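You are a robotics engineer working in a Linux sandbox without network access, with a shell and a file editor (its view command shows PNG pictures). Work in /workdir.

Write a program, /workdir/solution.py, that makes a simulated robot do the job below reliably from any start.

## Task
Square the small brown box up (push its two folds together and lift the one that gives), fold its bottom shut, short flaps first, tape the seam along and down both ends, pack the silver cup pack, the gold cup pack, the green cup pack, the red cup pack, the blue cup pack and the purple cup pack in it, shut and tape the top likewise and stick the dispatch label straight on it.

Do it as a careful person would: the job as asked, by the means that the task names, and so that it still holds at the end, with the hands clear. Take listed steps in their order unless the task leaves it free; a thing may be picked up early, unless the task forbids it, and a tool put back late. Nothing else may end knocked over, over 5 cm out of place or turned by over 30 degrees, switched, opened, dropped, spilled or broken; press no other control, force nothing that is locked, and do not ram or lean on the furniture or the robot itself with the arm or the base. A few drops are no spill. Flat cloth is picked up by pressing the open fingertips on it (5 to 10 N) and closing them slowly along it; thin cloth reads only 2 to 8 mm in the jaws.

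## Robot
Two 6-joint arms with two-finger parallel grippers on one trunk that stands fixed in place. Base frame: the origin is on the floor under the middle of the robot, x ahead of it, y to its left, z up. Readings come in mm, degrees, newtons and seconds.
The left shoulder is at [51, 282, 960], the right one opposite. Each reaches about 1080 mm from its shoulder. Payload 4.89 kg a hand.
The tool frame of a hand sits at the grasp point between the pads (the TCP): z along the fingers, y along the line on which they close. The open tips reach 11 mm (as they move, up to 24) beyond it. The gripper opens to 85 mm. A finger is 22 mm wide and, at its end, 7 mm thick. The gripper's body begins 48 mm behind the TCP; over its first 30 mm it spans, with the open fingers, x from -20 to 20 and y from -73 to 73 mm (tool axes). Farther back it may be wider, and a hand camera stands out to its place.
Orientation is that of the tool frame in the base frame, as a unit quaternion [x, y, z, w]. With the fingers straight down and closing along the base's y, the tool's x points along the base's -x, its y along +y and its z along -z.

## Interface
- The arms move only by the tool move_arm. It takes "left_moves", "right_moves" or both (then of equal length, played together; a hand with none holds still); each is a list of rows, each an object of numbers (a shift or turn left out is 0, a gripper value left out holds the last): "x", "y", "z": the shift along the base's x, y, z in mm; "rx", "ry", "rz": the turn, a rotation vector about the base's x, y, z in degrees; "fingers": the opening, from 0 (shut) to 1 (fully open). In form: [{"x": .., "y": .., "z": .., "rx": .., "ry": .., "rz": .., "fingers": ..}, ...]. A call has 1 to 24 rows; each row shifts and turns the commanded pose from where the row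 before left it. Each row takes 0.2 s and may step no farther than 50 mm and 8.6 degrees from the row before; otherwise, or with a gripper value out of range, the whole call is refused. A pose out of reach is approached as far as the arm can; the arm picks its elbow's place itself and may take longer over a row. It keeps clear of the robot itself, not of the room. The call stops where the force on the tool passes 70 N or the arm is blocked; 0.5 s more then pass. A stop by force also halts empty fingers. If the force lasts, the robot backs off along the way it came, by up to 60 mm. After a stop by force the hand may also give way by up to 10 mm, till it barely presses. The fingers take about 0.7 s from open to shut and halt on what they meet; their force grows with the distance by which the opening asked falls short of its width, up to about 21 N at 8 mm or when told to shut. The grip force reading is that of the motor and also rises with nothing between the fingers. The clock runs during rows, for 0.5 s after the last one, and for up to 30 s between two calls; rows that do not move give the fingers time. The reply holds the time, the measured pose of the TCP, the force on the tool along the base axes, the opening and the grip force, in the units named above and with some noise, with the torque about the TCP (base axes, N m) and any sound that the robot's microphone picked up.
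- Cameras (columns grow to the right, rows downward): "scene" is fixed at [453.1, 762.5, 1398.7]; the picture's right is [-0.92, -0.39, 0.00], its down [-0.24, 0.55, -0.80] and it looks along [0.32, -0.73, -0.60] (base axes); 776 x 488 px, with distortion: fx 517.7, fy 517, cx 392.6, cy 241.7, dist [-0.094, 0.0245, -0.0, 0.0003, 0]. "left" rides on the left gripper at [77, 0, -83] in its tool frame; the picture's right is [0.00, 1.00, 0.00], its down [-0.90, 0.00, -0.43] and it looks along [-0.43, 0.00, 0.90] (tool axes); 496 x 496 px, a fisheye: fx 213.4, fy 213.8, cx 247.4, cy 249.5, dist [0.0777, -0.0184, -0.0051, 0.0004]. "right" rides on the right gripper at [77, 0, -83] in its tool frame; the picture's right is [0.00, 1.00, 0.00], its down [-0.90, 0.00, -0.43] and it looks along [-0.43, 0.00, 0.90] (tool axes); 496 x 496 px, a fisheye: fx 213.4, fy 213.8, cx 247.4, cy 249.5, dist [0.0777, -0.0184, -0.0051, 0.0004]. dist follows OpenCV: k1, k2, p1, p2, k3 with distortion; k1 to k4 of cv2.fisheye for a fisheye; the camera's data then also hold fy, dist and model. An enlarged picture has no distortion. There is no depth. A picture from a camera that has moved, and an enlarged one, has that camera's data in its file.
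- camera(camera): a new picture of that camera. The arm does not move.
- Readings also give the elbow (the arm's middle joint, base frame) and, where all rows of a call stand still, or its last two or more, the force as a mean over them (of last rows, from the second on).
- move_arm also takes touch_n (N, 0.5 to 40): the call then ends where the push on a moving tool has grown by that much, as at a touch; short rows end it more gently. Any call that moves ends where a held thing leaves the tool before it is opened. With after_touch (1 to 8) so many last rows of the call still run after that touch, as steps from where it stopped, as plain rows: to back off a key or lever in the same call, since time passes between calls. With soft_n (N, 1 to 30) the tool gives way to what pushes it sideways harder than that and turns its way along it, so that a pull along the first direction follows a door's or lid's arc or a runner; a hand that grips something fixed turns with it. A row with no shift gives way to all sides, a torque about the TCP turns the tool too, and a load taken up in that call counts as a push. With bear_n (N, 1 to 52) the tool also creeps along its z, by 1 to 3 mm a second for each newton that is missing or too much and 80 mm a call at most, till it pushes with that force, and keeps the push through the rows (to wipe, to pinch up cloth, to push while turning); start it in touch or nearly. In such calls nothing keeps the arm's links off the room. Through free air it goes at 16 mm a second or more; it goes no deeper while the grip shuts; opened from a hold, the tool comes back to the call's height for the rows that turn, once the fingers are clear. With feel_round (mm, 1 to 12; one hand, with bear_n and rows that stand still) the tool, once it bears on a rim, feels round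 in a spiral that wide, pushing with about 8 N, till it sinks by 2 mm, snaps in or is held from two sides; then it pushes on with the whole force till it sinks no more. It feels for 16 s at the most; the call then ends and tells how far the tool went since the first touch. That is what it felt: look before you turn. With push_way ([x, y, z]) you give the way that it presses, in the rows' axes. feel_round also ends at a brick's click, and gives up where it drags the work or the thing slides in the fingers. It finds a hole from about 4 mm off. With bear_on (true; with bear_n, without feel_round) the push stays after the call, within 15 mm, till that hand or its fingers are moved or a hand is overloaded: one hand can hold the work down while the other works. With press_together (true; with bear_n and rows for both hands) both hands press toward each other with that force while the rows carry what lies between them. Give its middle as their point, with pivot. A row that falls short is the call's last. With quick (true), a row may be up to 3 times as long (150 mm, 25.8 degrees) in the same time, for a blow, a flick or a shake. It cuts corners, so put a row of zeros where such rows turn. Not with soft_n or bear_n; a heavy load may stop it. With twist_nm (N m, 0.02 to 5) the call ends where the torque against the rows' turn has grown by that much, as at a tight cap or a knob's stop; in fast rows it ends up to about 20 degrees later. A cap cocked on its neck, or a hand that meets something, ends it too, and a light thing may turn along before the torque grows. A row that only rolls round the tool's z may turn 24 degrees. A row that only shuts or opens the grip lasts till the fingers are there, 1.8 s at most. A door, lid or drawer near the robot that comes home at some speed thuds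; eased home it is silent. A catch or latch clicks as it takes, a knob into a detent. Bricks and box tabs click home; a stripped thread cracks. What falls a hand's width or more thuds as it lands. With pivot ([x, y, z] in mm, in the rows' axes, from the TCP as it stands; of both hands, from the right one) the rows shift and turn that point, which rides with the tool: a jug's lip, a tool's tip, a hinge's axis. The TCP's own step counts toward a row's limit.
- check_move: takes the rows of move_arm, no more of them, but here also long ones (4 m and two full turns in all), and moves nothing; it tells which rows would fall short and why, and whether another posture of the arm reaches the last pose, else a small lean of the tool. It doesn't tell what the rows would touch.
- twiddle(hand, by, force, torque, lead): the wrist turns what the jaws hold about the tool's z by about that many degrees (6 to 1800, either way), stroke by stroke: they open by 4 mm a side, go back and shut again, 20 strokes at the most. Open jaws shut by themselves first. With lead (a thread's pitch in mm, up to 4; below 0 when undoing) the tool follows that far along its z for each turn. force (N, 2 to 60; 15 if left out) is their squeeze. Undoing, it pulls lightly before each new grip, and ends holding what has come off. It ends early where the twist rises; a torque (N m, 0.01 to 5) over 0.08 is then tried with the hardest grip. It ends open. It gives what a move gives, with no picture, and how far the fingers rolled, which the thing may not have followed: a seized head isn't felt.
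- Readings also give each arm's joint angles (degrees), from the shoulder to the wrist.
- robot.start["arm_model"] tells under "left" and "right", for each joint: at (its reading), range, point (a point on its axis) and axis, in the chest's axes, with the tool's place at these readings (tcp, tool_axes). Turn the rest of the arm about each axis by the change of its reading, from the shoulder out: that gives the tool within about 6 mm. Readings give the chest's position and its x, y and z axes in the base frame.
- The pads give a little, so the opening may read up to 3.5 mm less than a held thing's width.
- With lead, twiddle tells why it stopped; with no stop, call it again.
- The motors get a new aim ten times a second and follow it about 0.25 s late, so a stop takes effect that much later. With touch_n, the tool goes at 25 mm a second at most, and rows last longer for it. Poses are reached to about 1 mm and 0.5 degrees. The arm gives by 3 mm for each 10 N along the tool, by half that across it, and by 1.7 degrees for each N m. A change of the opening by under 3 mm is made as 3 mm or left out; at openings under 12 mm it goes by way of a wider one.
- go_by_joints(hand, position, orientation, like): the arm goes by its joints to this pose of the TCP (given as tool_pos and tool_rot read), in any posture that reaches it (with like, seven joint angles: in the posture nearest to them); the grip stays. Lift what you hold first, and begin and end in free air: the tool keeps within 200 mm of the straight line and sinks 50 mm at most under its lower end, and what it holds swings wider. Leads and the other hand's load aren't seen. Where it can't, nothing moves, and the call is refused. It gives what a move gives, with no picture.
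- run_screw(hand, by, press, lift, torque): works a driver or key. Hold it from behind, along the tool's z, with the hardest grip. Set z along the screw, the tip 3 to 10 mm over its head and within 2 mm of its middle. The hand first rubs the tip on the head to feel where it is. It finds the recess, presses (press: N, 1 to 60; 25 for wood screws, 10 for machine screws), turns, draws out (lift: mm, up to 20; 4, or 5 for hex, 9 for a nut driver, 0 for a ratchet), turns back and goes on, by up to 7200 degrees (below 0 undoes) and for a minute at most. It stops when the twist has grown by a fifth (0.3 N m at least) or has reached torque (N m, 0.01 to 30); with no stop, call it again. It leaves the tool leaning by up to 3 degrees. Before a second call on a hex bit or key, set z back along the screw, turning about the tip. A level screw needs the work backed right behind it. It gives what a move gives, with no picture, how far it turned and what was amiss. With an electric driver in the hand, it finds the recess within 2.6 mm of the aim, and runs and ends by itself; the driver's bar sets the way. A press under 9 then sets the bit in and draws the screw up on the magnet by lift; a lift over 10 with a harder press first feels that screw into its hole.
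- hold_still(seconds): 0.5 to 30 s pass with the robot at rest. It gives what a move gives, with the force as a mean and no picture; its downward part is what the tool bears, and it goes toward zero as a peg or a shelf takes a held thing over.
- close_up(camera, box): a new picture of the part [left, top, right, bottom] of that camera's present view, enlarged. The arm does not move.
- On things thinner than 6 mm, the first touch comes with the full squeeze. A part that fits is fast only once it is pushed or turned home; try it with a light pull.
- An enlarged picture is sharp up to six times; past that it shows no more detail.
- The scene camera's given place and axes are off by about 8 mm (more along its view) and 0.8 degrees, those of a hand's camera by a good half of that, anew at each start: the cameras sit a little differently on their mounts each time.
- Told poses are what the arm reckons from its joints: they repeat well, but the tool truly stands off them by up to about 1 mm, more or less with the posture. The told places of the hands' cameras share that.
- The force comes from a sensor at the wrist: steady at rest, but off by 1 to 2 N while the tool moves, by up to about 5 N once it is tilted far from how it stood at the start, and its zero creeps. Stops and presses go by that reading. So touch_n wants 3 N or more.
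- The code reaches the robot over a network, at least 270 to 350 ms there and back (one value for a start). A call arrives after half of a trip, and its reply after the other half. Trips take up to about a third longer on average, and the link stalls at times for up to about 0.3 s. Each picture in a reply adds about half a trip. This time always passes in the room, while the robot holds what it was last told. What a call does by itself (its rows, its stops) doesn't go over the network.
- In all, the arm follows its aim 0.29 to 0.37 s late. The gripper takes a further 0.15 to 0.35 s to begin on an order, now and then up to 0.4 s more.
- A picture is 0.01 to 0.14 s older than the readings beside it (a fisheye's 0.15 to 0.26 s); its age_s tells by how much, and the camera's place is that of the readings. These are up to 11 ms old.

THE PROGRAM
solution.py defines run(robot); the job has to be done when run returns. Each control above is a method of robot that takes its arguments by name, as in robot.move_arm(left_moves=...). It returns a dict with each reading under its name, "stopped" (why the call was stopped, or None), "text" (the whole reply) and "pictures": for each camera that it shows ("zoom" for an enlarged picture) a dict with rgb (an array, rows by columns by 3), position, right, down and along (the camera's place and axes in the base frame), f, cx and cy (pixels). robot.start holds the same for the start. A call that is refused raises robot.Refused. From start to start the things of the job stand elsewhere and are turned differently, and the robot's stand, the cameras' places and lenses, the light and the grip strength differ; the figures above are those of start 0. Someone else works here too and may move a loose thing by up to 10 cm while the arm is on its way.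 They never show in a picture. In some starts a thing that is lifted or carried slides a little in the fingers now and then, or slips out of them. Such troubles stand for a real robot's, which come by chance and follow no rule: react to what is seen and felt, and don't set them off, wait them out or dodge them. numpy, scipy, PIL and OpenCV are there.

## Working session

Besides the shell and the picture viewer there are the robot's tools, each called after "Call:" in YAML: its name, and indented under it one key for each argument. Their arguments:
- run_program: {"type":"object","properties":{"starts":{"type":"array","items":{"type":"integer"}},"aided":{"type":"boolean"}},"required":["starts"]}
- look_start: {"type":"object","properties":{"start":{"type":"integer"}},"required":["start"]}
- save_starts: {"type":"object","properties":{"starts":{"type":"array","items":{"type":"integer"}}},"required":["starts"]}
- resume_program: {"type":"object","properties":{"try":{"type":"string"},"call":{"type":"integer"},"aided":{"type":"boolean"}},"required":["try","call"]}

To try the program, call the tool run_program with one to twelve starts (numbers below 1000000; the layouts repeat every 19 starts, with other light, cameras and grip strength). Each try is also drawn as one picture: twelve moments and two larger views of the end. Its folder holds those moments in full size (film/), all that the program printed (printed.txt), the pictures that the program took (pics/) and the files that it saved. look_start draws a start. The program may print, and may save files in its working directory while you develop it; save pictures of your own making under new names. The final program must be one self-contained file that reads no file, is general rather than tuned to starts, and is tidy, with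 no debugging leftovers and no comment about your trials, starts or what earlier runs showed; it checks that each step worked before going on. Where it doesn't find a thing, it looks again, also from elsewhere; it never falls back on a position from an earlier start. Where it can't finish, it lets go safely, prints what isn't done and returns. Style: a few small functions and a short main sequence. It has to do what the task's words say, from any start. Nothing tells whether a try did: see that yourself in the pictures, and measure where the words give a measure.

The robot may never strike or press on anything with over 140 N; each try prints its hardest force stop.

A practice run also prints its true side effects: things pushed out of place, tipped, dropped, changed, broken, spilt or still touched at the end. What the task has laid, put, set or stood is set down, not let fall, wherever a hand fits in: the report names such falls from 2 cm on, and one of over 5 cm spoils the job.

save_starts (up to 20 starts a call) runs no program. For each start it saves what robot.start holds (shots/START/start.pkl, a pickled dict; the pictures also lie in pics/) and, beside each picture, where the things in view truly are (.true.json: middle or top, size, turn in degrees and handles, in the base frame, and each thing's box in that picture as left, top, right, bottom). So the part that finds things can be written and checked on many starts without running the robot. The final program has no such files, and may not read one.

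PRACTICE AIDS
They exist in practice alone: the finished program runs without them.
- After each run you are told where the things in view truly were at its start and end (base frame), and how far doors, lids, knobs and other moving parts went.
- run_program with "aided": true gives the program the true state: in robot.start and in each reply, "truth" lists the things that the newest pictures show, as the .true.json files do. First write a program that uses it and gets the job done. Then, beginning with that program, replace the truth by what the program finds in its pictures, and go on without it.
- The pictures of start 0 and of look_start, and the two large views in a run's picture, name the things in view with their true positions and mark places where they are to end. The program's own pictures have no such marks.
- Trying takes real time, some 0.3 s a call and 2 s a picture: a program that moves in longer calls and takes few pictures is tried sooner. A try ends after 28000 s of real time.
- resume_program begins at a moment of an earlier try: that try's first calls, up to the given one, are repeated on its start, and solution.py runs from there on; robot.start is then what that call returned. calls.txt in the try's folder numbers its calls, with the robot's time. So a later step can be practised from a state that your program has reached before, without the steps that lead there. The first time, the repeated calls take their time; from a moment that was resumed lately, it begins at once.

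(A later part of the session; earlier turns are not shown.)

```bash
cd /workdir/dev; ls; wc -l *.py
```

```text
a_base.py
b_aid.py
b_eyes.py
build.py
c_find.py
d_steps.py
dry.py
e_main.py
ends.py
exp.py
insp.py
kin.py
last.sh
lay.py
mk.sh
mock.py
mont.py
old
pic.py
py
strays.py
tv.py
vis.py
  267 a_base.py
   66 b_aid.py
  233 b_eyes.py
   17 build.py
  126 c_find.py
  723 d_steps.py
   55 dry.py
   33 e_main.py
   15 ends.py
   11 exp.py
    4 insp.py
   39 kin.py
   15 lay.py
   66 mock.py
   16 mont.py
   10 pic.py
   10 strays.py
   34 tv.py
   47 vis.py
 1787 total
```

```bash
cd /workdir/dev; cat a_base.py; cat e_main.py
```

```text
"""Squares up a flat carton, tapes its bottom, packs six cup packs, tapes its top and labels it."""
import re
from contextlib import suppress
from functools import partial

import cv2
import numpy as np
from scipy.optimize import least_squares
from scipy.spatial.transform import Rotation

# Lengths are in mm, angles in degrees. A pose is (TCP position, tool axes, finger opening).
TABLE = 740.0
HALF_LONG, HALF_WIDE, WALL, FLAP, CARD = 130.0, 90.0, 101.0, 90.0, 3.6
CUP_WIDE, CUP_HIGH = 52.0, 68.0
HANDS = ("left", "right")
SHOULDER = {"left": np.array([60, 420, 960]), "right": np.array([60, -420, 960])}
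X, Y, UP = np.eye(3)


class Trouble(Exception):
    """A step did not work."""


def require(condition, what):
    if not condition:
        raise Trouble(what)


# ---------------------------------------------------------------- geometry

def vec(*values):
    return np.array(values, float)


def unit(v):
    return v / np.linalg.norm(v, axis=-1, keepdims=True)


def sin(angle):
    return np.sin(np.radians(angle))


def cos(angle):
    return np.cos(np.radians(angle))


def wrap(angle, period=360):
    return (angle + period / 2) % period - period / 2


def heading(azimuth):
    return vec(cos(azimuth), sin(azimuth), 0)


def turn(axis, angle):
    return Rotation.from_rotvec(unit(axis) * angle, degrees=True).as_matrix()


def axes(z, x):
    """The frame with this z and with its x as near to the given one as can be."""
    z = unit(z)
    x = unit(x - z * (x @ z))
    return np.column_stack([x, np.cross(z, x), z])


def hand(camera, toward=0, lean=0):
    """Fingers down, the camera at one azimuth, the wrist leaning toward another."""
    return turn(heading(toward + 90), lean) @ axes(-UP, heading(camera))


def to_shoulder(side, pose):
    """From the wrist to the point that the arm swings about."""
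    return SHOULDER[side] - (pose[0] - 242 * pose[1][:, 2])


def overreach(side, pose):
    return max(0.0, np.linalg.norm(to_shoulder(side, pose)) - 908)


def within_reach(side, pose):
    return shifted(pose, unit(to_shoulder(side, pose) * (1, 1, 0)) * overreach(side, pose))


def reaching(side, point, camera):
    """Fingers down, the wrist leaning toward the shoulder where the point is far from it."""
    upright = (point + 50 * UP, hand(camera))
    dx, dy, _ = to_shoulder(side, upright)
    return hand(camera, np.degrees(np.arctan2(dy, dx)), min(30, overreach(side, upright) / 3))


def facing(point, target, camera, opening=1.0):
    """The pose at the point with the fingers toward the target, which the hand's camera then sees well."""
    return point, axes(target - point, heading(camera)), opening


def finger_reach(opening):
    return 11 + 13 * np.sqrt(1 - opening ** 2)


def tip_at(point, R, opening, edge=0):
    """The pose with the fingertips at the point, or with their edge at tool x = edge."""
    return point - R @ vec(edge, 0, finger_reach(opening)), R, opening


def tip_on(point, normal, R, opening):
    """The pose whose fingertips just rest on a plane."""
    rise = 11 * abs(R[:, 0] @ normal) + (7 + 42.5 * opening) * abs(R[:, 1] @ normal)
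    return tip_at(point + normal * rise, R, opening)


def shifted(pose, by):
    return (pose[0] + by, *pose[1:])


def raised(pose, height):
    return shifted(pose, UP * height)


def at_height(pose, z):
    return raised(pose, z - pose[0][2])


def withdrawn(pose, distance):
    return shifted(pose, -pose[1][:, 2] * distance)


def opened(pose, opening):
    return pose[0], pose[1], opening


class Place:
    """A level frame: u along its yaw, n to the left of that, z up."""

    def __init__(self, x, y, z, yaw):
        self.origin, self.yaw = vec(x, y, z), yaw
        self.R = turn(UP, yaw)
        self.u, self.n = self.R[:, 0], self.R[:, 1]

    def at(self, u=0, n=0, z=0):
        return self.origin + self.R @ vec(u, n, z)

    def hand(self, camera, toward=0, lean=0):
        return hand(self.yaw + camera, self.yaw + toward, lean)

    def toward(self, other, share):
        return Place(*(self.origin + share * (other.origin - self.origin)), self.yaw + share * (other.yaw - self.yaw))

    def near(self, other, distance, angle):
        return np.linalg.norm((self.origin - other.origin)[:2]) < distance and abs(self.yaw - other.yaw) < angle

    def discs(self, spots):
        """From (u, n, radius) to (x, y, radius)."""
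        return np.array([(*self.at(u, n)[:2], radius) for u, n, radius in spots])

    def outside(self, half_u, half_n, points):
        """How far the points lie outside a rectangle round this place; below zero within it."""
        out = abs((points[..., :2] - self.origin[:2]) @ self.R[:2, :2]) - (half_u, half_n)
        return np.linalg.norm(np.maximum(out, 0), axis=-1) + np.minimum(out.max(-1), 0)

    def gap(self, half_u, half_n, discs):
        """The room between that rectangle and the nearest of the discs."""
        return (self.outside(half_u, half_n, discs) - discs[:, 2]).min()


# ---------------------------------------------------------------- motion

WORK_AREA = vec(705, 170, 860)
HOME = {"left": facing(vec(600, 400, 1100), WORK_AREA, 165), "right": facing(vec(570, -90, 1100), WORK_AREA, 200)}


class Arms:
    """Moves the two hands through lists of poses, keeps the latest readings and takes pictures."""

    def __init__(self, robot):
        self.robot, self.reply = robot, robot.start
        self.aim = {h: self.pose(h) for h in HANDS}
        self.heard, self.holds = [], dict.fromkeys(HANDS, False)
        self.mount = {h: np.zeros(6) for h in HANDS}
        self.cast = {h: np.zeros(2) for h in HANDS}

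    def read(self, side, name):
        return np.array(self.reply[f"{side}_{name}"], float)

    def pose(self, side):
        return (self.read(side, "tool_pos"), Rotation.from_quat(self.read(side, "tool_rot")).as_matrix(),
                float(np.clip(self.width(side) / 85, 0, 1)))

    def width(self, side):
        return float(self.read(side, "gripper_width"))

    def force(self, side):
        return self.read(side, "contact_force")

    def rest(self, seconds=0.5):
        self.reply = self.robot.hold_still(seconds=seconds)

    def views(self, *sides):
        """Pictures from hands at rest in free air, whose aim is set right at the same time."""
        self.rest()
        self.aim.update({h: opened(self.pose(h), self.aim[h][2]) for h in sides})
        return [View(self.robot.camera(camera=h)["pictures"][h], h, self.mount[h], self.cast[h]) for h in sides]

    def grip(self, opening, *sides):
        self.reply = self.robot.move_arm(**{f"{h}_moves": [{"fingers": float(opening)}] for h in sides})
        self.holds.update({h: opening < self.aim[h][2] for h in sides})
        self.aim.update({h: opened(self.aim[h], opening) for h in sides})

    def _steps(self, ways, step, swing):
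        """Cuts the ways into poses that lie one row apart."""
        last, steps = {h: self.aim[h] for h in ways}, []
        for i in range(max(map(len, ways.values()))):
            goal = {h: way[min(i, len(way) - 1)] for h, way in ways.items()}
            shift = {h: goal[h][0] - last[h][0] for h in ways}
            spin = {h: Rotation.from_matrix(goal[h][1] @ last[h][1].T).as_rotvec() for h in ways}
            size = max(max(np.linalg.norm(shift[h]) / step, np.degrees(np.linalg.norm(spin[h])) / swing) for h in ways)
            for s in np.linspace(0, 1, max(1, int(np.ceil(size - 1e-6))) + 1)[1:]:
                steps.append({h: (last[h][0] + s * shift[h], Rotation.from_rotvec(s * spin[h]).as_matrix() @ last[h][1],
                                  goal[h][2]) for h in ways})
            last = goal
        return steps

    def _rows(self, side, poses):
        rows = []
        for a, b in zip([self.aim[side]] + poses, poses):
            change = np.r_[b[0] - a[0], Rotation.from_matrix(b[1] @ a[1].T).as_rotvec(degrees=True)]
            rows.append(dict(zip(("x", "y", "z", "rx", "ry", "rz"), map(float, change)), fingers=float(b[2])))
        return rows

    def move(self, step=40, swing=8, touch=None, lost=None, **ways):
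        """Follows the ways (left=[pose, ...], right=[...]) and tells whether that ended early.

        It does at a touch (N), and where the robot reports that its load is gone and lost() confirms that."""
        options = {"touch_n": touch} if touch else {}
        steps = self._steps(ways, step, swing)
        while steps:
            batch = steps[:int(np.ceil(len(steps) / np.ceil(len(steps) / 24)))]
            rows = {f"{h}_moves": self._rows(h, [s[h] for s in batch]) for h in ways}
            self.reply = self.robot.move_arm(**rows, **options)
            self.heard += re.findall(r"\w+", self.reply["text"].partition("heard:")[2].partition("\n")[0])
            why = self.reply["stopped"]
            require("out of reach" not in self.reply["text"], "a pose is out of reach")
            if not why:
                self.aim.update(batch[-1])
                steps = steps[len(batch):]
                continue
            self.aim.update({h: opened(self.pose(h), batch[0][h][2]) for h in ways})
            if "as much as was asked" in why:
                return True
            require("left the tool" in why, why)
            if lost and lost():
                return True
            done = int(why.split("row")[1].split()[0].strip(":"))
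            rest = steps[min(done, len(batch)) - 1:]
            steps = self._steps({h: [s[h] for s in rest] for h in ways}, step * 1.1 if step < 40 else step, swing)
        return False

    def both(self, *pairs, sides=HANDS, **how):
        """Like move, through poses that are given as {"left": pose, "right": pose}."""
        return self.move(**{h: [pair[h] for pair in pairs] for h in sides}, **how)

    def rise(self, height, *sides):
        self.move(**{h: [raised(self.aim[h], height)] for h in sides})

    def home(self, *sides, back=0):
        """Straight up, then to where the hands overlook the work."""
        over = {h: within_reach(h, at_height(self.aim[h], max(1040, self.aim[h][0][2]))) for h in sides}
        self.move(**{h: [over[h], shifted(HOME[h], vec(-back, 0, back))] for h in sides})


# ---------------------------------------------------------------- the job

STEPS = (("square the box up", square_up), ("stand it bottom up", stand_up), ("fold the bottom shut", fold_bottom),
         ("tape the bottom", tape_seam), ("turn the box over", turn_over), ("pack the cup packs", pack),
         ("fold the top shut", fold_top), ("tape the top", tape_seam), ("stick the label on", label_box))


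def let_go(arms):
    """Lowers what the hands hold till it rests, opens them and takes them away from the work."""
    arms.aim = {h: opened(arms.pose(h), arms.aim[h][2]) for h in HANDS}
    for side in (h for h in HANDS if arms.holds[h]):
        with suppress(Trouble, arms.robot.Refused):
            arms.move(step=5, touch=5, **{side: [at_height(arms.aim[side], TABLE + 30)]})
        arms.grip(0.8, side)
    with suppress(Trouble, arms.robot.Refused):
        arms.home(*HANDS)


def run(robot):
    arms, todo = Arms(robot), list(STEPS)
    arms.robot = Tap(robot)  # dev
    try:
        bench = resumed(arms, todo) or Bench(arms)  # dev: bench = Bench(arms)
        while todo:
            begin(arms, bench, todo)  # dev
            todo[0][1](arms, bench)
            todo.pop(0)
    except (Trouble, robot.Refused) as trouble:
        log("TROUBLE", trouble); truth(arms, "box", "scene")  # dev
        let_go(arms)
        print(f"Stopped, because {trouble}. Not done: {', '.join(name for name, _ in todo)}.")
```

```bash
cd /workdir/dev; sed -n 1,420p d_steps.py
```

```text
# ---------------------------------------------------------------- squaring the box

UPSIDE_DOWN, UPRIGHT = TABLE + FLAP + WALL + 1, TABLE + WALL + 2


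def slide_route(flat, things):
    """The way for the flat box to where both hands reach its folds, clear of the other things."""
    def room(place):
        return min(25, place.gap(222, 143, things))

    def crowding(route):
        return sum((25 - room(a.toward(b, s))) ** 2 for a, b in zip(route, route[1:]) for s in np.linspace(0, 1, 8))

    goal = max((Place(715, y, TABLE, 90) for y in range(130, 291, 5)),
               key=lambda g: min(room(g), Place(*g.at(23), 90).gap(273, 35, things)) - abs(g.origin[1] - 200) / 50)
    return min(([flat, Place(*flat.at(aside), flat.yaw), goal] for aside in (0, 15, 30, -15)), key=crowding)


def on_flat_box(flat, height):
    poses = {}
    for side, u, camera in (("left", 120, 0), ("right", -120, 180)):
        point = flat.at(u, 0, height)
        poses[side] = tip_on(point, UP, reaching(side, point, flat.yaw + camera), 0.5)
    return poses


def slide_flat_box(arms, bench):
    """Presses on the flat box with both hands and slides it till it lies well for squaring."""
    for _ in range(5):
        flat = find_flat_box(arms)
        truth(arms, "box")  # dev
        route = slide_route(flat, bench.things())
        if flat.near(route[-1], 10, 3):
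            return flat
        arms.both(on_flat_box(flat, 170), on_flat_box(flat, 70))
        still = locate(arms.views(*HANDS), [FLAT_BOX], "brown", flat, (30, 30), 5, 0.35)
        if still and still.near(flat, 8, 2):
            log("   route", *[vec(*p.origin[:2], p.yaw) for p in route], round(route[-1].gap(222, 143, bench.things())))  # dev
            arms.both(on_flat_box(flat, 20))
            arms.both(on_flat_box(flat, 0), step=6)
            note(arms, "pressed")  # dev
            arms.both(*[on_flat_box(place, 0) for place in route[1:]], step=8, swing=2)
            arms.both(on_flat_box(route[-1], 60), step=20)
        arms.home(*HANDS)
    raise Trouble("the flat box does not slide")


def squaring_poses(flat, angle):
    """The left hand backs the left fold, the right one lifts the right fold till the short walls stand at the angle."""
    squeeze = np.interp(angle, [8, 32], [1, 0])
    drift = -110 * np.interp(angle, [30, 120], [0, 1])
    lean = np.interp(angle, [45, 118], [0, 44])
    height = 2 + 22 * sin(lean)
    overhang = max(0, height - CARD) * np.tan(np.radians(max(0, angle - 90)))
    left = flat.at(220 - 9 * squeeze + CARD * sin(angle) + overhang + drift, 0, height)
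    right = flat.at(-218 + 8 * squeeze + 180 * (1 - cos(angle)) - CARD * sin(angle) + 8 * min(0, cos(angle)) + drift,
                    0, max(2, 180 * sin(angle) - 4.3))
    return {"left": tip_at(left, flat.hand(0, 0, lean), 0.5, -11),
            "right": tip_at(right, flat.hand(180, 180, np.interp(angle, [70, 118], [0, 15])), 0.5, -11)}


def lift_fold(arms, flat):
    """Pushes the folds together and lifts the right one, well past square, so that the box stays open."""
    def beside(distance, height=2):
        return {h: tip_at(flat.at(s * distance, 0, height), flat.hand(90 - 90 * s), 0.5) for h, s in zip(HANDS, (1, -1))}

    arms.both(beside(237, 170), beside(237, 30))
    arms.both(beside(237), step=12)
    arms.both(beside(221.5), step=2)
    arms.rest()
    note(arms, "squeezed")  # dev
    arms.both(*[squaring_poses(flat, a) for a in (4, 6, 8, 12, 16, 20, 24, 28, 32)], step=4, swing=4)
    arms.both(*[squaring_poses(flat, a) for a in (*range(36, 91, 6), 97, 104, 111, 118)], step=8, swing=4)
    arms.rest(4)
    note(arms, "over")  # dev
    arms.move(step=12, right=[tip_at(flat.at(-325.5 + 180 * (1 - cos(a)) - CARD * sin(a), 0, 180 * sin(a) - 4.3),
                                     flat.hand(180), 0.5, -11) for a in range(105, 44, -10)])
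    arms.move(left=[shifted(arms.aim["left"], 20 * flat.u + 100 * UP)],
              right=[shifted(arms.aim["right"], -15 * flat.u + 70 * UP)])
    return Place(*flat.at(-17.5), flat.yaw)


def square_up(arms, bench):
    for _ in range(3):
        bench.box, bench.wall_angle = find_box(arms, lying_shape, lift_fold(arms, slide_flat_box(arms, bench)), 55)
        if bench.box and bench.wall_angle > 30:
            return
    raise Trouble("the box does not open")


def flap_grips(rim, R, wall_angle=90, out=0, opening=0.0):
    """Both hands on the short bottom flaps of a box that lies along y, and is then turned by R about its rim's middle."""
    across = vec(0, -cos(wall_angle), sin(wall_angle))
    grips = {}
    for side, sign, dip in (("left", 1, 28), ("right", -1, 12)):
        tool = axes(X * cos(dip) - across * sin(dip), -across)
        point = vec(-78, sign * (HALF_LONG + CARD / 2), 0) + 15 * across - out * tool[:, 2]
        grips[side] = rim + R @ point, R @ tool, opening
    return grips


def tip_up(arms, lying, wall_angle, goal):
    """Takes the lying box by its short bottom flaps, works its corners square and stands it bottom up at the goal."""
    def on_table(angle, lift=0, **how):
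        rim = vec(-47, -HALF_WIDE * cos(angle), CARD + HALF_WIDE * sin(angle) + lift)
        return flap_grips(lying.origin + R0 @ rim, R0, angle, **how)

    def tipped(pitch, angle=90, lift=10):
        rim = start + (goal.origin - start) * pitch / 90
        rim[2] = TABLE + 93.6 * cos(pitch) + 188 * sin(pitch) + lift
        yaw = np.interp(pitch, [0, 30, 90], [lying.yaw, 90, goal.yaw])
        return flap_grips(rim, turn(UP, yaw - 90) @ turn(Y, pitch), angle)

    R0 = turn(UP, lying.yaw - 90)
    start = lying.origin - 47 * R0[:, 0]
    before = on_table(wall_angle, out=70, opening=0.6)
    arms.both({h: (vec(*before[h][0][:2], 980), hand(180), 0.6) for h in HANDS}, before)
    arms.both(on_table(wall_angle, opening=0.6), step=15)
    arms.grip(0, *HANDS)
    note(arms, "flaps gripped")  # dev
    arms.both(*[on_table(a, 2) for a in np.linspace(wall_angle, 90, 4)[1:]], step=10)
    arms.both(*[tipped(p) for p in (0, 10, 20, 30)], step=20, swing=5)
    arms.both(*[tipped(30, a) for a in (105, 120, 135, 142)], step=10)
    arms.rest(3)
    note(arms, "worked")  # dev
    arms.both(*[tipped(30, a) for a in (135, 120, 105, 90)], step=10)
    arms.both(*[tipped(p) for p in range(40, 91, 10)], step=20, swing=5)
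    arms.both(tipped(90, lift=0.5), step=3)
    note(arms, "stood")  # dev
    arms.grip(0.5, *HANDS)
    arms.both({h: (arms.aim[h][0] + 55 * UP, goal.hand(90), 0.5) for h in HANDS})


def set_by_flaps(arms, box, goal, way):
    """Takes the open box by two upright flaps (the left hand's at the azimuth way), sets it at the goal and finds it."""
    def grips(share, lift, opening):
        at = box.toward(goal, share)
        out = heading(at.yaw + way) * ((HALF_LONG if way == 0 else HALF_WIDE) + CARD / 2)
        return {h: (at.at(z=75 + lift) + s * out, at.hand(way + 90), opening) for h, s in zip(HANDS, (1, -1))}

    arms.both(grips(0, 55, 0.6))
    arms.both(grips(0, 0, 0.6), step=15)
    arms.grip(0, *HANDS)
    note(arms, "regripped")  # dev
    arms.both(*[grips(s, 4, 0) for s in np.linspace(0, 1, 7)], step=12, swing=5)
    arms.both(grips(1, 0, 0), step=3)
    arms.grip(0.5, *HANDS)
    arms.both(grips(1, 50, 0.5))
    return find_standing_box(arms, goal, FLAP, "the box does not stand open where it was set")


def stand_up(arms, bench):
    goal = bench.room_for_box(705, 160, UPSIDE_DOWN, 70, 30)
    tip_up(arms, bench.box, bench.wall_angle, goal)
    box = find_standing_box(arms, goal, FLAP, "the box does not stand")
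    bench.box = set_by_flaps(arms, box, bench.room_for_box(705, 150, UPSIDE_DOWN, 36, 18), 0)


# ---------------------------------------------------------------- folding the flaps

def on_flap(box, way, angle, R, opening, along=0, off=-2, lever=None):
    """Fingertips on the flap of the wall at azimuth way, folded by the angle. The lever shortens as it folds."""
    out = heading(box.yaw + way)
    normal = out * cos(angle) + UP * sin(angle)
    hinge = box.at(0, along, -4) + out * HALF_LONG if way in (0, 180) else box.at(along) + out * HALF_WIDE
    lever = lever or np.interp(angle, [0, 60, 90, 160], [78, 56, 52, 45])
    return tip_on(hinge + lever * (UP * cos(angle) - out * sin(angle)) + normal * (CARD + off), normal, R, opening)


def short_flaps(box, angle, off=-2):
    return {"left": on_flap(box, 0, angle, box.hand(0, 180, np.interp(angle, [0, 60], [10, 3])), 0.4, off=off),
            "right": on_flap(box, 180, angle, box.hand(180, 180, np.interp(angle, [100, 150], [20, 5])), 0.4, off=off)}


def long_flaps(box, angle, off=-2):
    return {"left": on_flap(box, 90, angle, box.hand(90, 90, 30), 0.4, -25, off),
            "right": on_flap(box, -90, angle, box.hand(-90, -145, 18), 0.3, -20, off)}


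def crease_short_flaps(arms, box, seconds, sides=HANDS):
    """Folds them on, far into the box, so that they spring back to level."""
    arms.both(*[short_flaps(box, a) for a in (120, 135, 150, 160)], step=8, sides=sides)
    arms.rest(seconds)
    note(arms, "creased")  # dev
    arms.both(*[short_flaps(box, a) for a in (145, 130, 110, 90, 70)], step=15, sides=sides)
    arms.rise(95, *sides)


def fold_long_flaps(arms, box, *sides):
    """Tells whether they went down; a short flap that has sprung up stops them."""
    outside = long_flaps(box, 0, 20)
    arms.both({h: raised(outside[h], 50) for h in sides}, outside, sides=sides)
    if arms.both(*[long_flaps(box, a) for a in (0, 15, 30)], step=5, touch=15, sides=sides):
        arms.both(outside, step=10, sides=sides)
        arms.rise(60, *sides)
        return False
    arms.both(*[long_flaps(box, a) for a in (45, 60, 75, 90)], long_flaps(box, 90, -10), step=7, sides=sides)
    arms.rest(2)
    note(arms, "long flaps down")  # dev
    return True


def hold_seam(arms, box):
    """Changes to one finger of the right hand on each long flap, and finds the box shut."""
    def over(height, way=-135):
        return tip_at(box.at(38, 0, CARD + height), box.hand(way, way, 35), 1.0, 11)

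    arms.both({h: raised(pose, 90) for h, pose in long_flaps(box, 90).items()}, step=15)
    arms.home("left")
    arms.move(right=[over(100), over(62)])
    arms.move(right=[over(28), over(6, -119)], step=8, swing=4)
    arms.move(right=[over(-10, -119)], step=3)
    note(arms, "seam held")  # dev
    return find_standing_box(arms, box, CARD, "the flaps do not lie shut", ["left"])


def fold_bottom(arms, bench):
    for seconds in (5, 12):
        box = bench.box
        outside = short_flaps(box, 0, 15)
        arms.both({h: raised(outside[h], 55) for h in HANDS}, outside)
        arms.both(*[short_flaps(box, a) for a in range(0, 106, 15)], step=8)
        crease_short_flaps(arms, box, seconds)
        if fold_long_flaps(arms, box, *HANDS):
            bench.box = hold_seam(arms, box)
            return
        bench.box = find_standing_box(arms, box, FLAP, "the box has given way")
    raise Trouble("the short flaps do not stay down")


def fold_top(arms, bench):
    """The goods keep the near short flap from being creased, so the right hand holds it till a long flap covers it."""
    def flaps(angle, off=-2):
        R = box.hand(180, 180, np.interp(angle, [0, 100], [20, 50]))
        near = on_flap(box, 180, angle, R, 0.0, np.interp(angle, [0, 90], [0, -40]), off,
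                       np.interp(angle, [0, 60, 100], [78, 52, 34]))
        return {**short_flaps(box, angle, off), "right": near}

    box = set_by_flaps(arms, bench.box, Place(705, 150, UPRIGHT, 36), 90)
    outside = flaps(0, 15)
    arms.both({h: raised(outside[h], 55) for h in HANDS}, outside)
    arms.both(*[flaps(a) for a in range(0, 106, 15)], step=8)
    arms.move(right=[flaps(105, -8)["right"]], step=3)
    crease_short_flaps(arms, box, 5, ["left"])
    require(fold_long_flaps(arms, box, "left"), "a short flap is in the way of the long ones")
    arms.move(right=[withdrawn(arms.aim["right"], 40), withdrawn(arms.aim["right"], 130)], step=20)
    require(fold_long_flaps(arms, box, "right"), "a short flap is in the way of the long ones")
    bench.box = hold_seam(arms, box)


# ---------------------------------------------------------------- taping

LEG = 40
ROLLER, ROLL_RIM = vec(237, -34, 0), vec(143, 78, -24)
GRASP = (vec(50, 0, 3), axes(vec(cos(60), 0, -sin(60)), -X))


def gun_hand(origin, G, held=GRASP, opening=0.0):
    """The hand's pose for the gun with its handle's middle at origin and with axes G."""
    return origin + G @ held[0], G @ held[1], opening


def roller_at(box, held, u, z, slope, n=0):
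    """The hand's pose for the gun upright over the seam, its handle rising by slope from the way it goes."""
    G = axes(box.n, -(box.u * cos(slope) + UP * sin(slope)))
    return gun_hand(box.at(u, n, z) - G @ ROLLER, G, held)


def gun_tipped(gun, held, angle, lift=0):
    """The hand's pose for the gun tipped up on the rim of its roll. Lifted level, it would swing down in the jaws."""
    G = turn(UP, np.interp(angle, [0, 72], [gun.yaw, 15])) @ turn(heading(-15), -angle)
    return gun_hand(gun.at(*ROLL_RIM[:2], max(0, 5 - 0.7 * angle) - 29 + lift) - G @ ROLL_RIM, G, held)


def slipped(slide, swing, aside=0, twist=0):
    return GRASP[0] + vec(slide, aside, 0), turn(Y, swing) @ turn(UP, twist) @ GRASP[1]


def handle_seat(arms):
    """How the left hand sits on the handle as its camera sees it (see slipped); NaN where it is far from the grasp."""
    def model(view, seat):
        held = slipped(*seat)
        return [view.local(position + (HANDLE - held[0]) @ held[1] @ R.T)]

    views, (position, R, _) = arms.views("left"), arms.pose("left")
    seat, share = fit(views, model, (0, 0, 0, 0), (5, 5, 2, 2), "red", (60, 40, 30, 20, 12, 6, 3, 3))
    log("   seat", seat, round(share, 2), "grip", arms.reply["left_grip_force"], "true", true_seat(arms))  # dev
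    return seat if share > 0.3 else seat * np.nan


def grasp_gun(arms):
    """Finds the gun, sees from close by that it still lies there, and grips its handle."""
    for _ in range(4):
        gun = find_gun(arms)
        grasp = gun_hand(gun.origin, gun.R, opening=1.0)
        arms.move(left=[raised(grasp, 110), raised(grasp, 70)])
        close = locate(arms.views("left"), [HANDLE, HUB], "red", gun, (30, 30), 10)
        truth(arms, "gun")  # dev
        if close and close.near(gun, 10, 4):
            grasp = gun_hand(close.origin, close.R, opening=1.0)
            arms.move(left=[raised(grasp, 25), grasp], step=12)
            arms.grip(0, "left")
            if abs(arms.width("left") - 22) < 4:
                return close
            arms.grip(1, "left")
        arms.rise(120, "left")
    raise Trouble("the tape gun is not to be gripped")


def feel(arms, free, guess, force, give):
    """Tells how far beyond the guess the left hand has to go to push with the force; give is in mm per newton."""
    way = unit(guess[0] - free[0])
    arms.move(left=[free], step=6, swing=4)
    arms.rest()
    zero = arms.force("left")
    for farther in range(-3, 19, 3):
        arms.move(left=[shifted(guess, farther * way)], step=4)
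        arms.rest()
        push = (zero - arms.force("left")) @ way
        log("   feel", round(farther, 1), round(push, 1))  # dev
        if push > 4:
            farther += give * (force - push)
            arms.move(left=[shifted(guess, farther * way)], step=4)
            return farther
    raise Trouble("the box is not where it was seen")


def roll_tape(arms, box, held):
    """Rolls the tape up the near end, along the seam and down the far end, and cuts it."""
    def at(*stop):
        return roller_at(box, held, *stop)

    def roll(*stops, step=6):
        arms.move(left=[at(*s) for s in stops], step=step, swing=4 if step < 20 else 5)
        note(arms, "roll %s" % (np.round(stops[-1], 1),), ["left"])  # dev

    arms.heard = []
    for force in (7.5, 10):
        near = feel(arms, at(-158, -LEG, 110), at(-137, -LEG, 110), force, 1.4)
        roll((near - 137, -4, 110), (near - 143, 10, 110), (near - 140, 18, 110), step=4)
        if "rip" in arms.heard:
            break
        roll((-160, 18, 110))
    require("rip" in arms.heard, "the tape does not stick")
    top = 9 - feel(arms, at(-122, 21, 108), at(-122, 9, 108), 7.5, 0.7)
    roll((-100, top, 105))
    beside = tip_at(box.at(-10, -58, CARD), box.hand(-125, -125, 35), 0.0, 11)
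    arms.move(right=[raised(arms.aim["right"], 35), raised(beside, 25)], step=12)
    arms.move(right=[raised(beside, -9)], step=4)
    roll((0, top, 80), (120, top, 42), step=12)
    roll((131, top, 38), (142, top, 36), (150, 2, 35), step=4)
    far = 135 - feel(arms, at(151, -14, 35), at(135, -14, 35), 7.5, 1.3)
    low = -LEG + (142 - far)  # the wall swings the roller down by as much as it pushes it out
    roll((far, low, 35))
    handle_seat(arms)  # dev
    arms.heard = []
    for harder in (0, 2, 4):
        roll((far - harder, low, 35), (far + 1 - harder, low, 50), step=3)
        if arms.heard[-1:] == ["snap"]:
            break
    require(arms.heard[-1:] == ["snap"], "the tape is not cut")


def put_gun_back(arms, box, gun, held):
    """From anywhere on its way over the box. The table sets the gun level again if it has swung in the jaws."""
    now = arms.aim["left"]
    end = np.sign((now[0] - box.origin) @ box.u)
    arms.move(left=[shifted(now, 35 * end * box.u + 5 * UP)], step=12)
    arms.move(left=[roller_at(box, held, 180 * end, 40, 90 - 20 * end)], step=15, swing=5)
    arms.move(left=[roller_at(box, held, 125 * end, 45, 92 - 8 * end, 100), roller_at(box, held, 0, 30, 90, 245),
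                    gun_tipped(gun, held, 72, 70), gun_tipped(gun, held, 72, 12)], step=25, swing=5)
    arms.move(left=[gun_tipped(gun, held, angle) for angle in (72, 55, 38, 20, 7, 0)], step=5, swing=4)
    handle_seat(arms)  # dev
    arms.grip(1, "left")
    arms.move(left=[withdrawn(arms.aim["left"], 110)])


def tape_seam(arms, bench):
    """The right hand holds the flaps down meanwhile. A gun that shifts much in the jaws is laid down and taken anew."""
    box = bench.box
    for _ in range(4):
        gun, held = grasp_gun(arms), GRASP
        seat = handle_seat(arms)
        arms.move(left=[gun_tipped(gun, held, angle) for angle in (7, 20, 38, 55, 72)], step=10, swing=4)
        handle_seat(arms)  # dev
        note(arms, "tipped", ["left"])  # dev
        way = ((-20, 40, 90, 230), (-100, 40, 100, 90), (-175, 35, 110), (-175, -LEG, 110))
        arms.move(left=[gun_tipped(gun, held, 72, 70), *[roller_at(box, held, *stop) for stop in way]], step=25, swing=5)
        slide, swing = (handle_seat(arms) - seat)[:2]
        sits_well = abs(slide) < 12 and abs(swing) < 6
        try:
            if sits_well:
                held = slipped(slide, swing)
                roll_tape(arms, box, held)
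        finally:
            put_gun_back(arms, box, gun, held)
        if sits_well:
            bench.box = find_standing_box(arms, box, CARD, "the tape does not hold the flaps")
            return
    raise Trouble("the tape gun slips in the jaws")


# ---------------------------------------------------------------- turning the box over

def quarter_turn(arms, box, goal, heights, offset):
    """Clamps the long walls between the hands and rolls the box away by a quarter turn.

    heights tell how far it reaches below the middle of its walls, before and after; the hands are offset from there."""
    def clamp(share, gap=-5, lift=0):
        roll, at = 90 * share, box.toward(goal, share)
        middle = vec(*at.origin[:2], TABLE + heights[0] * cos(roll) + heights[1] * sin(roll) + lift)
        R = at.R @ turn(Y, roll)
        poses = {}
        for side, out in zip(HANDS, (at.n, -at.n)):
            tool = axes(R @ vec(cos(28), 0, -sin(28)) * cos(28) - out * sin(28), out)
            poses[side] = tip_on(middle + R @ offset + out * (HALF_WIDE + CARD + gap), out, tool, 0.5)
        return poses
```

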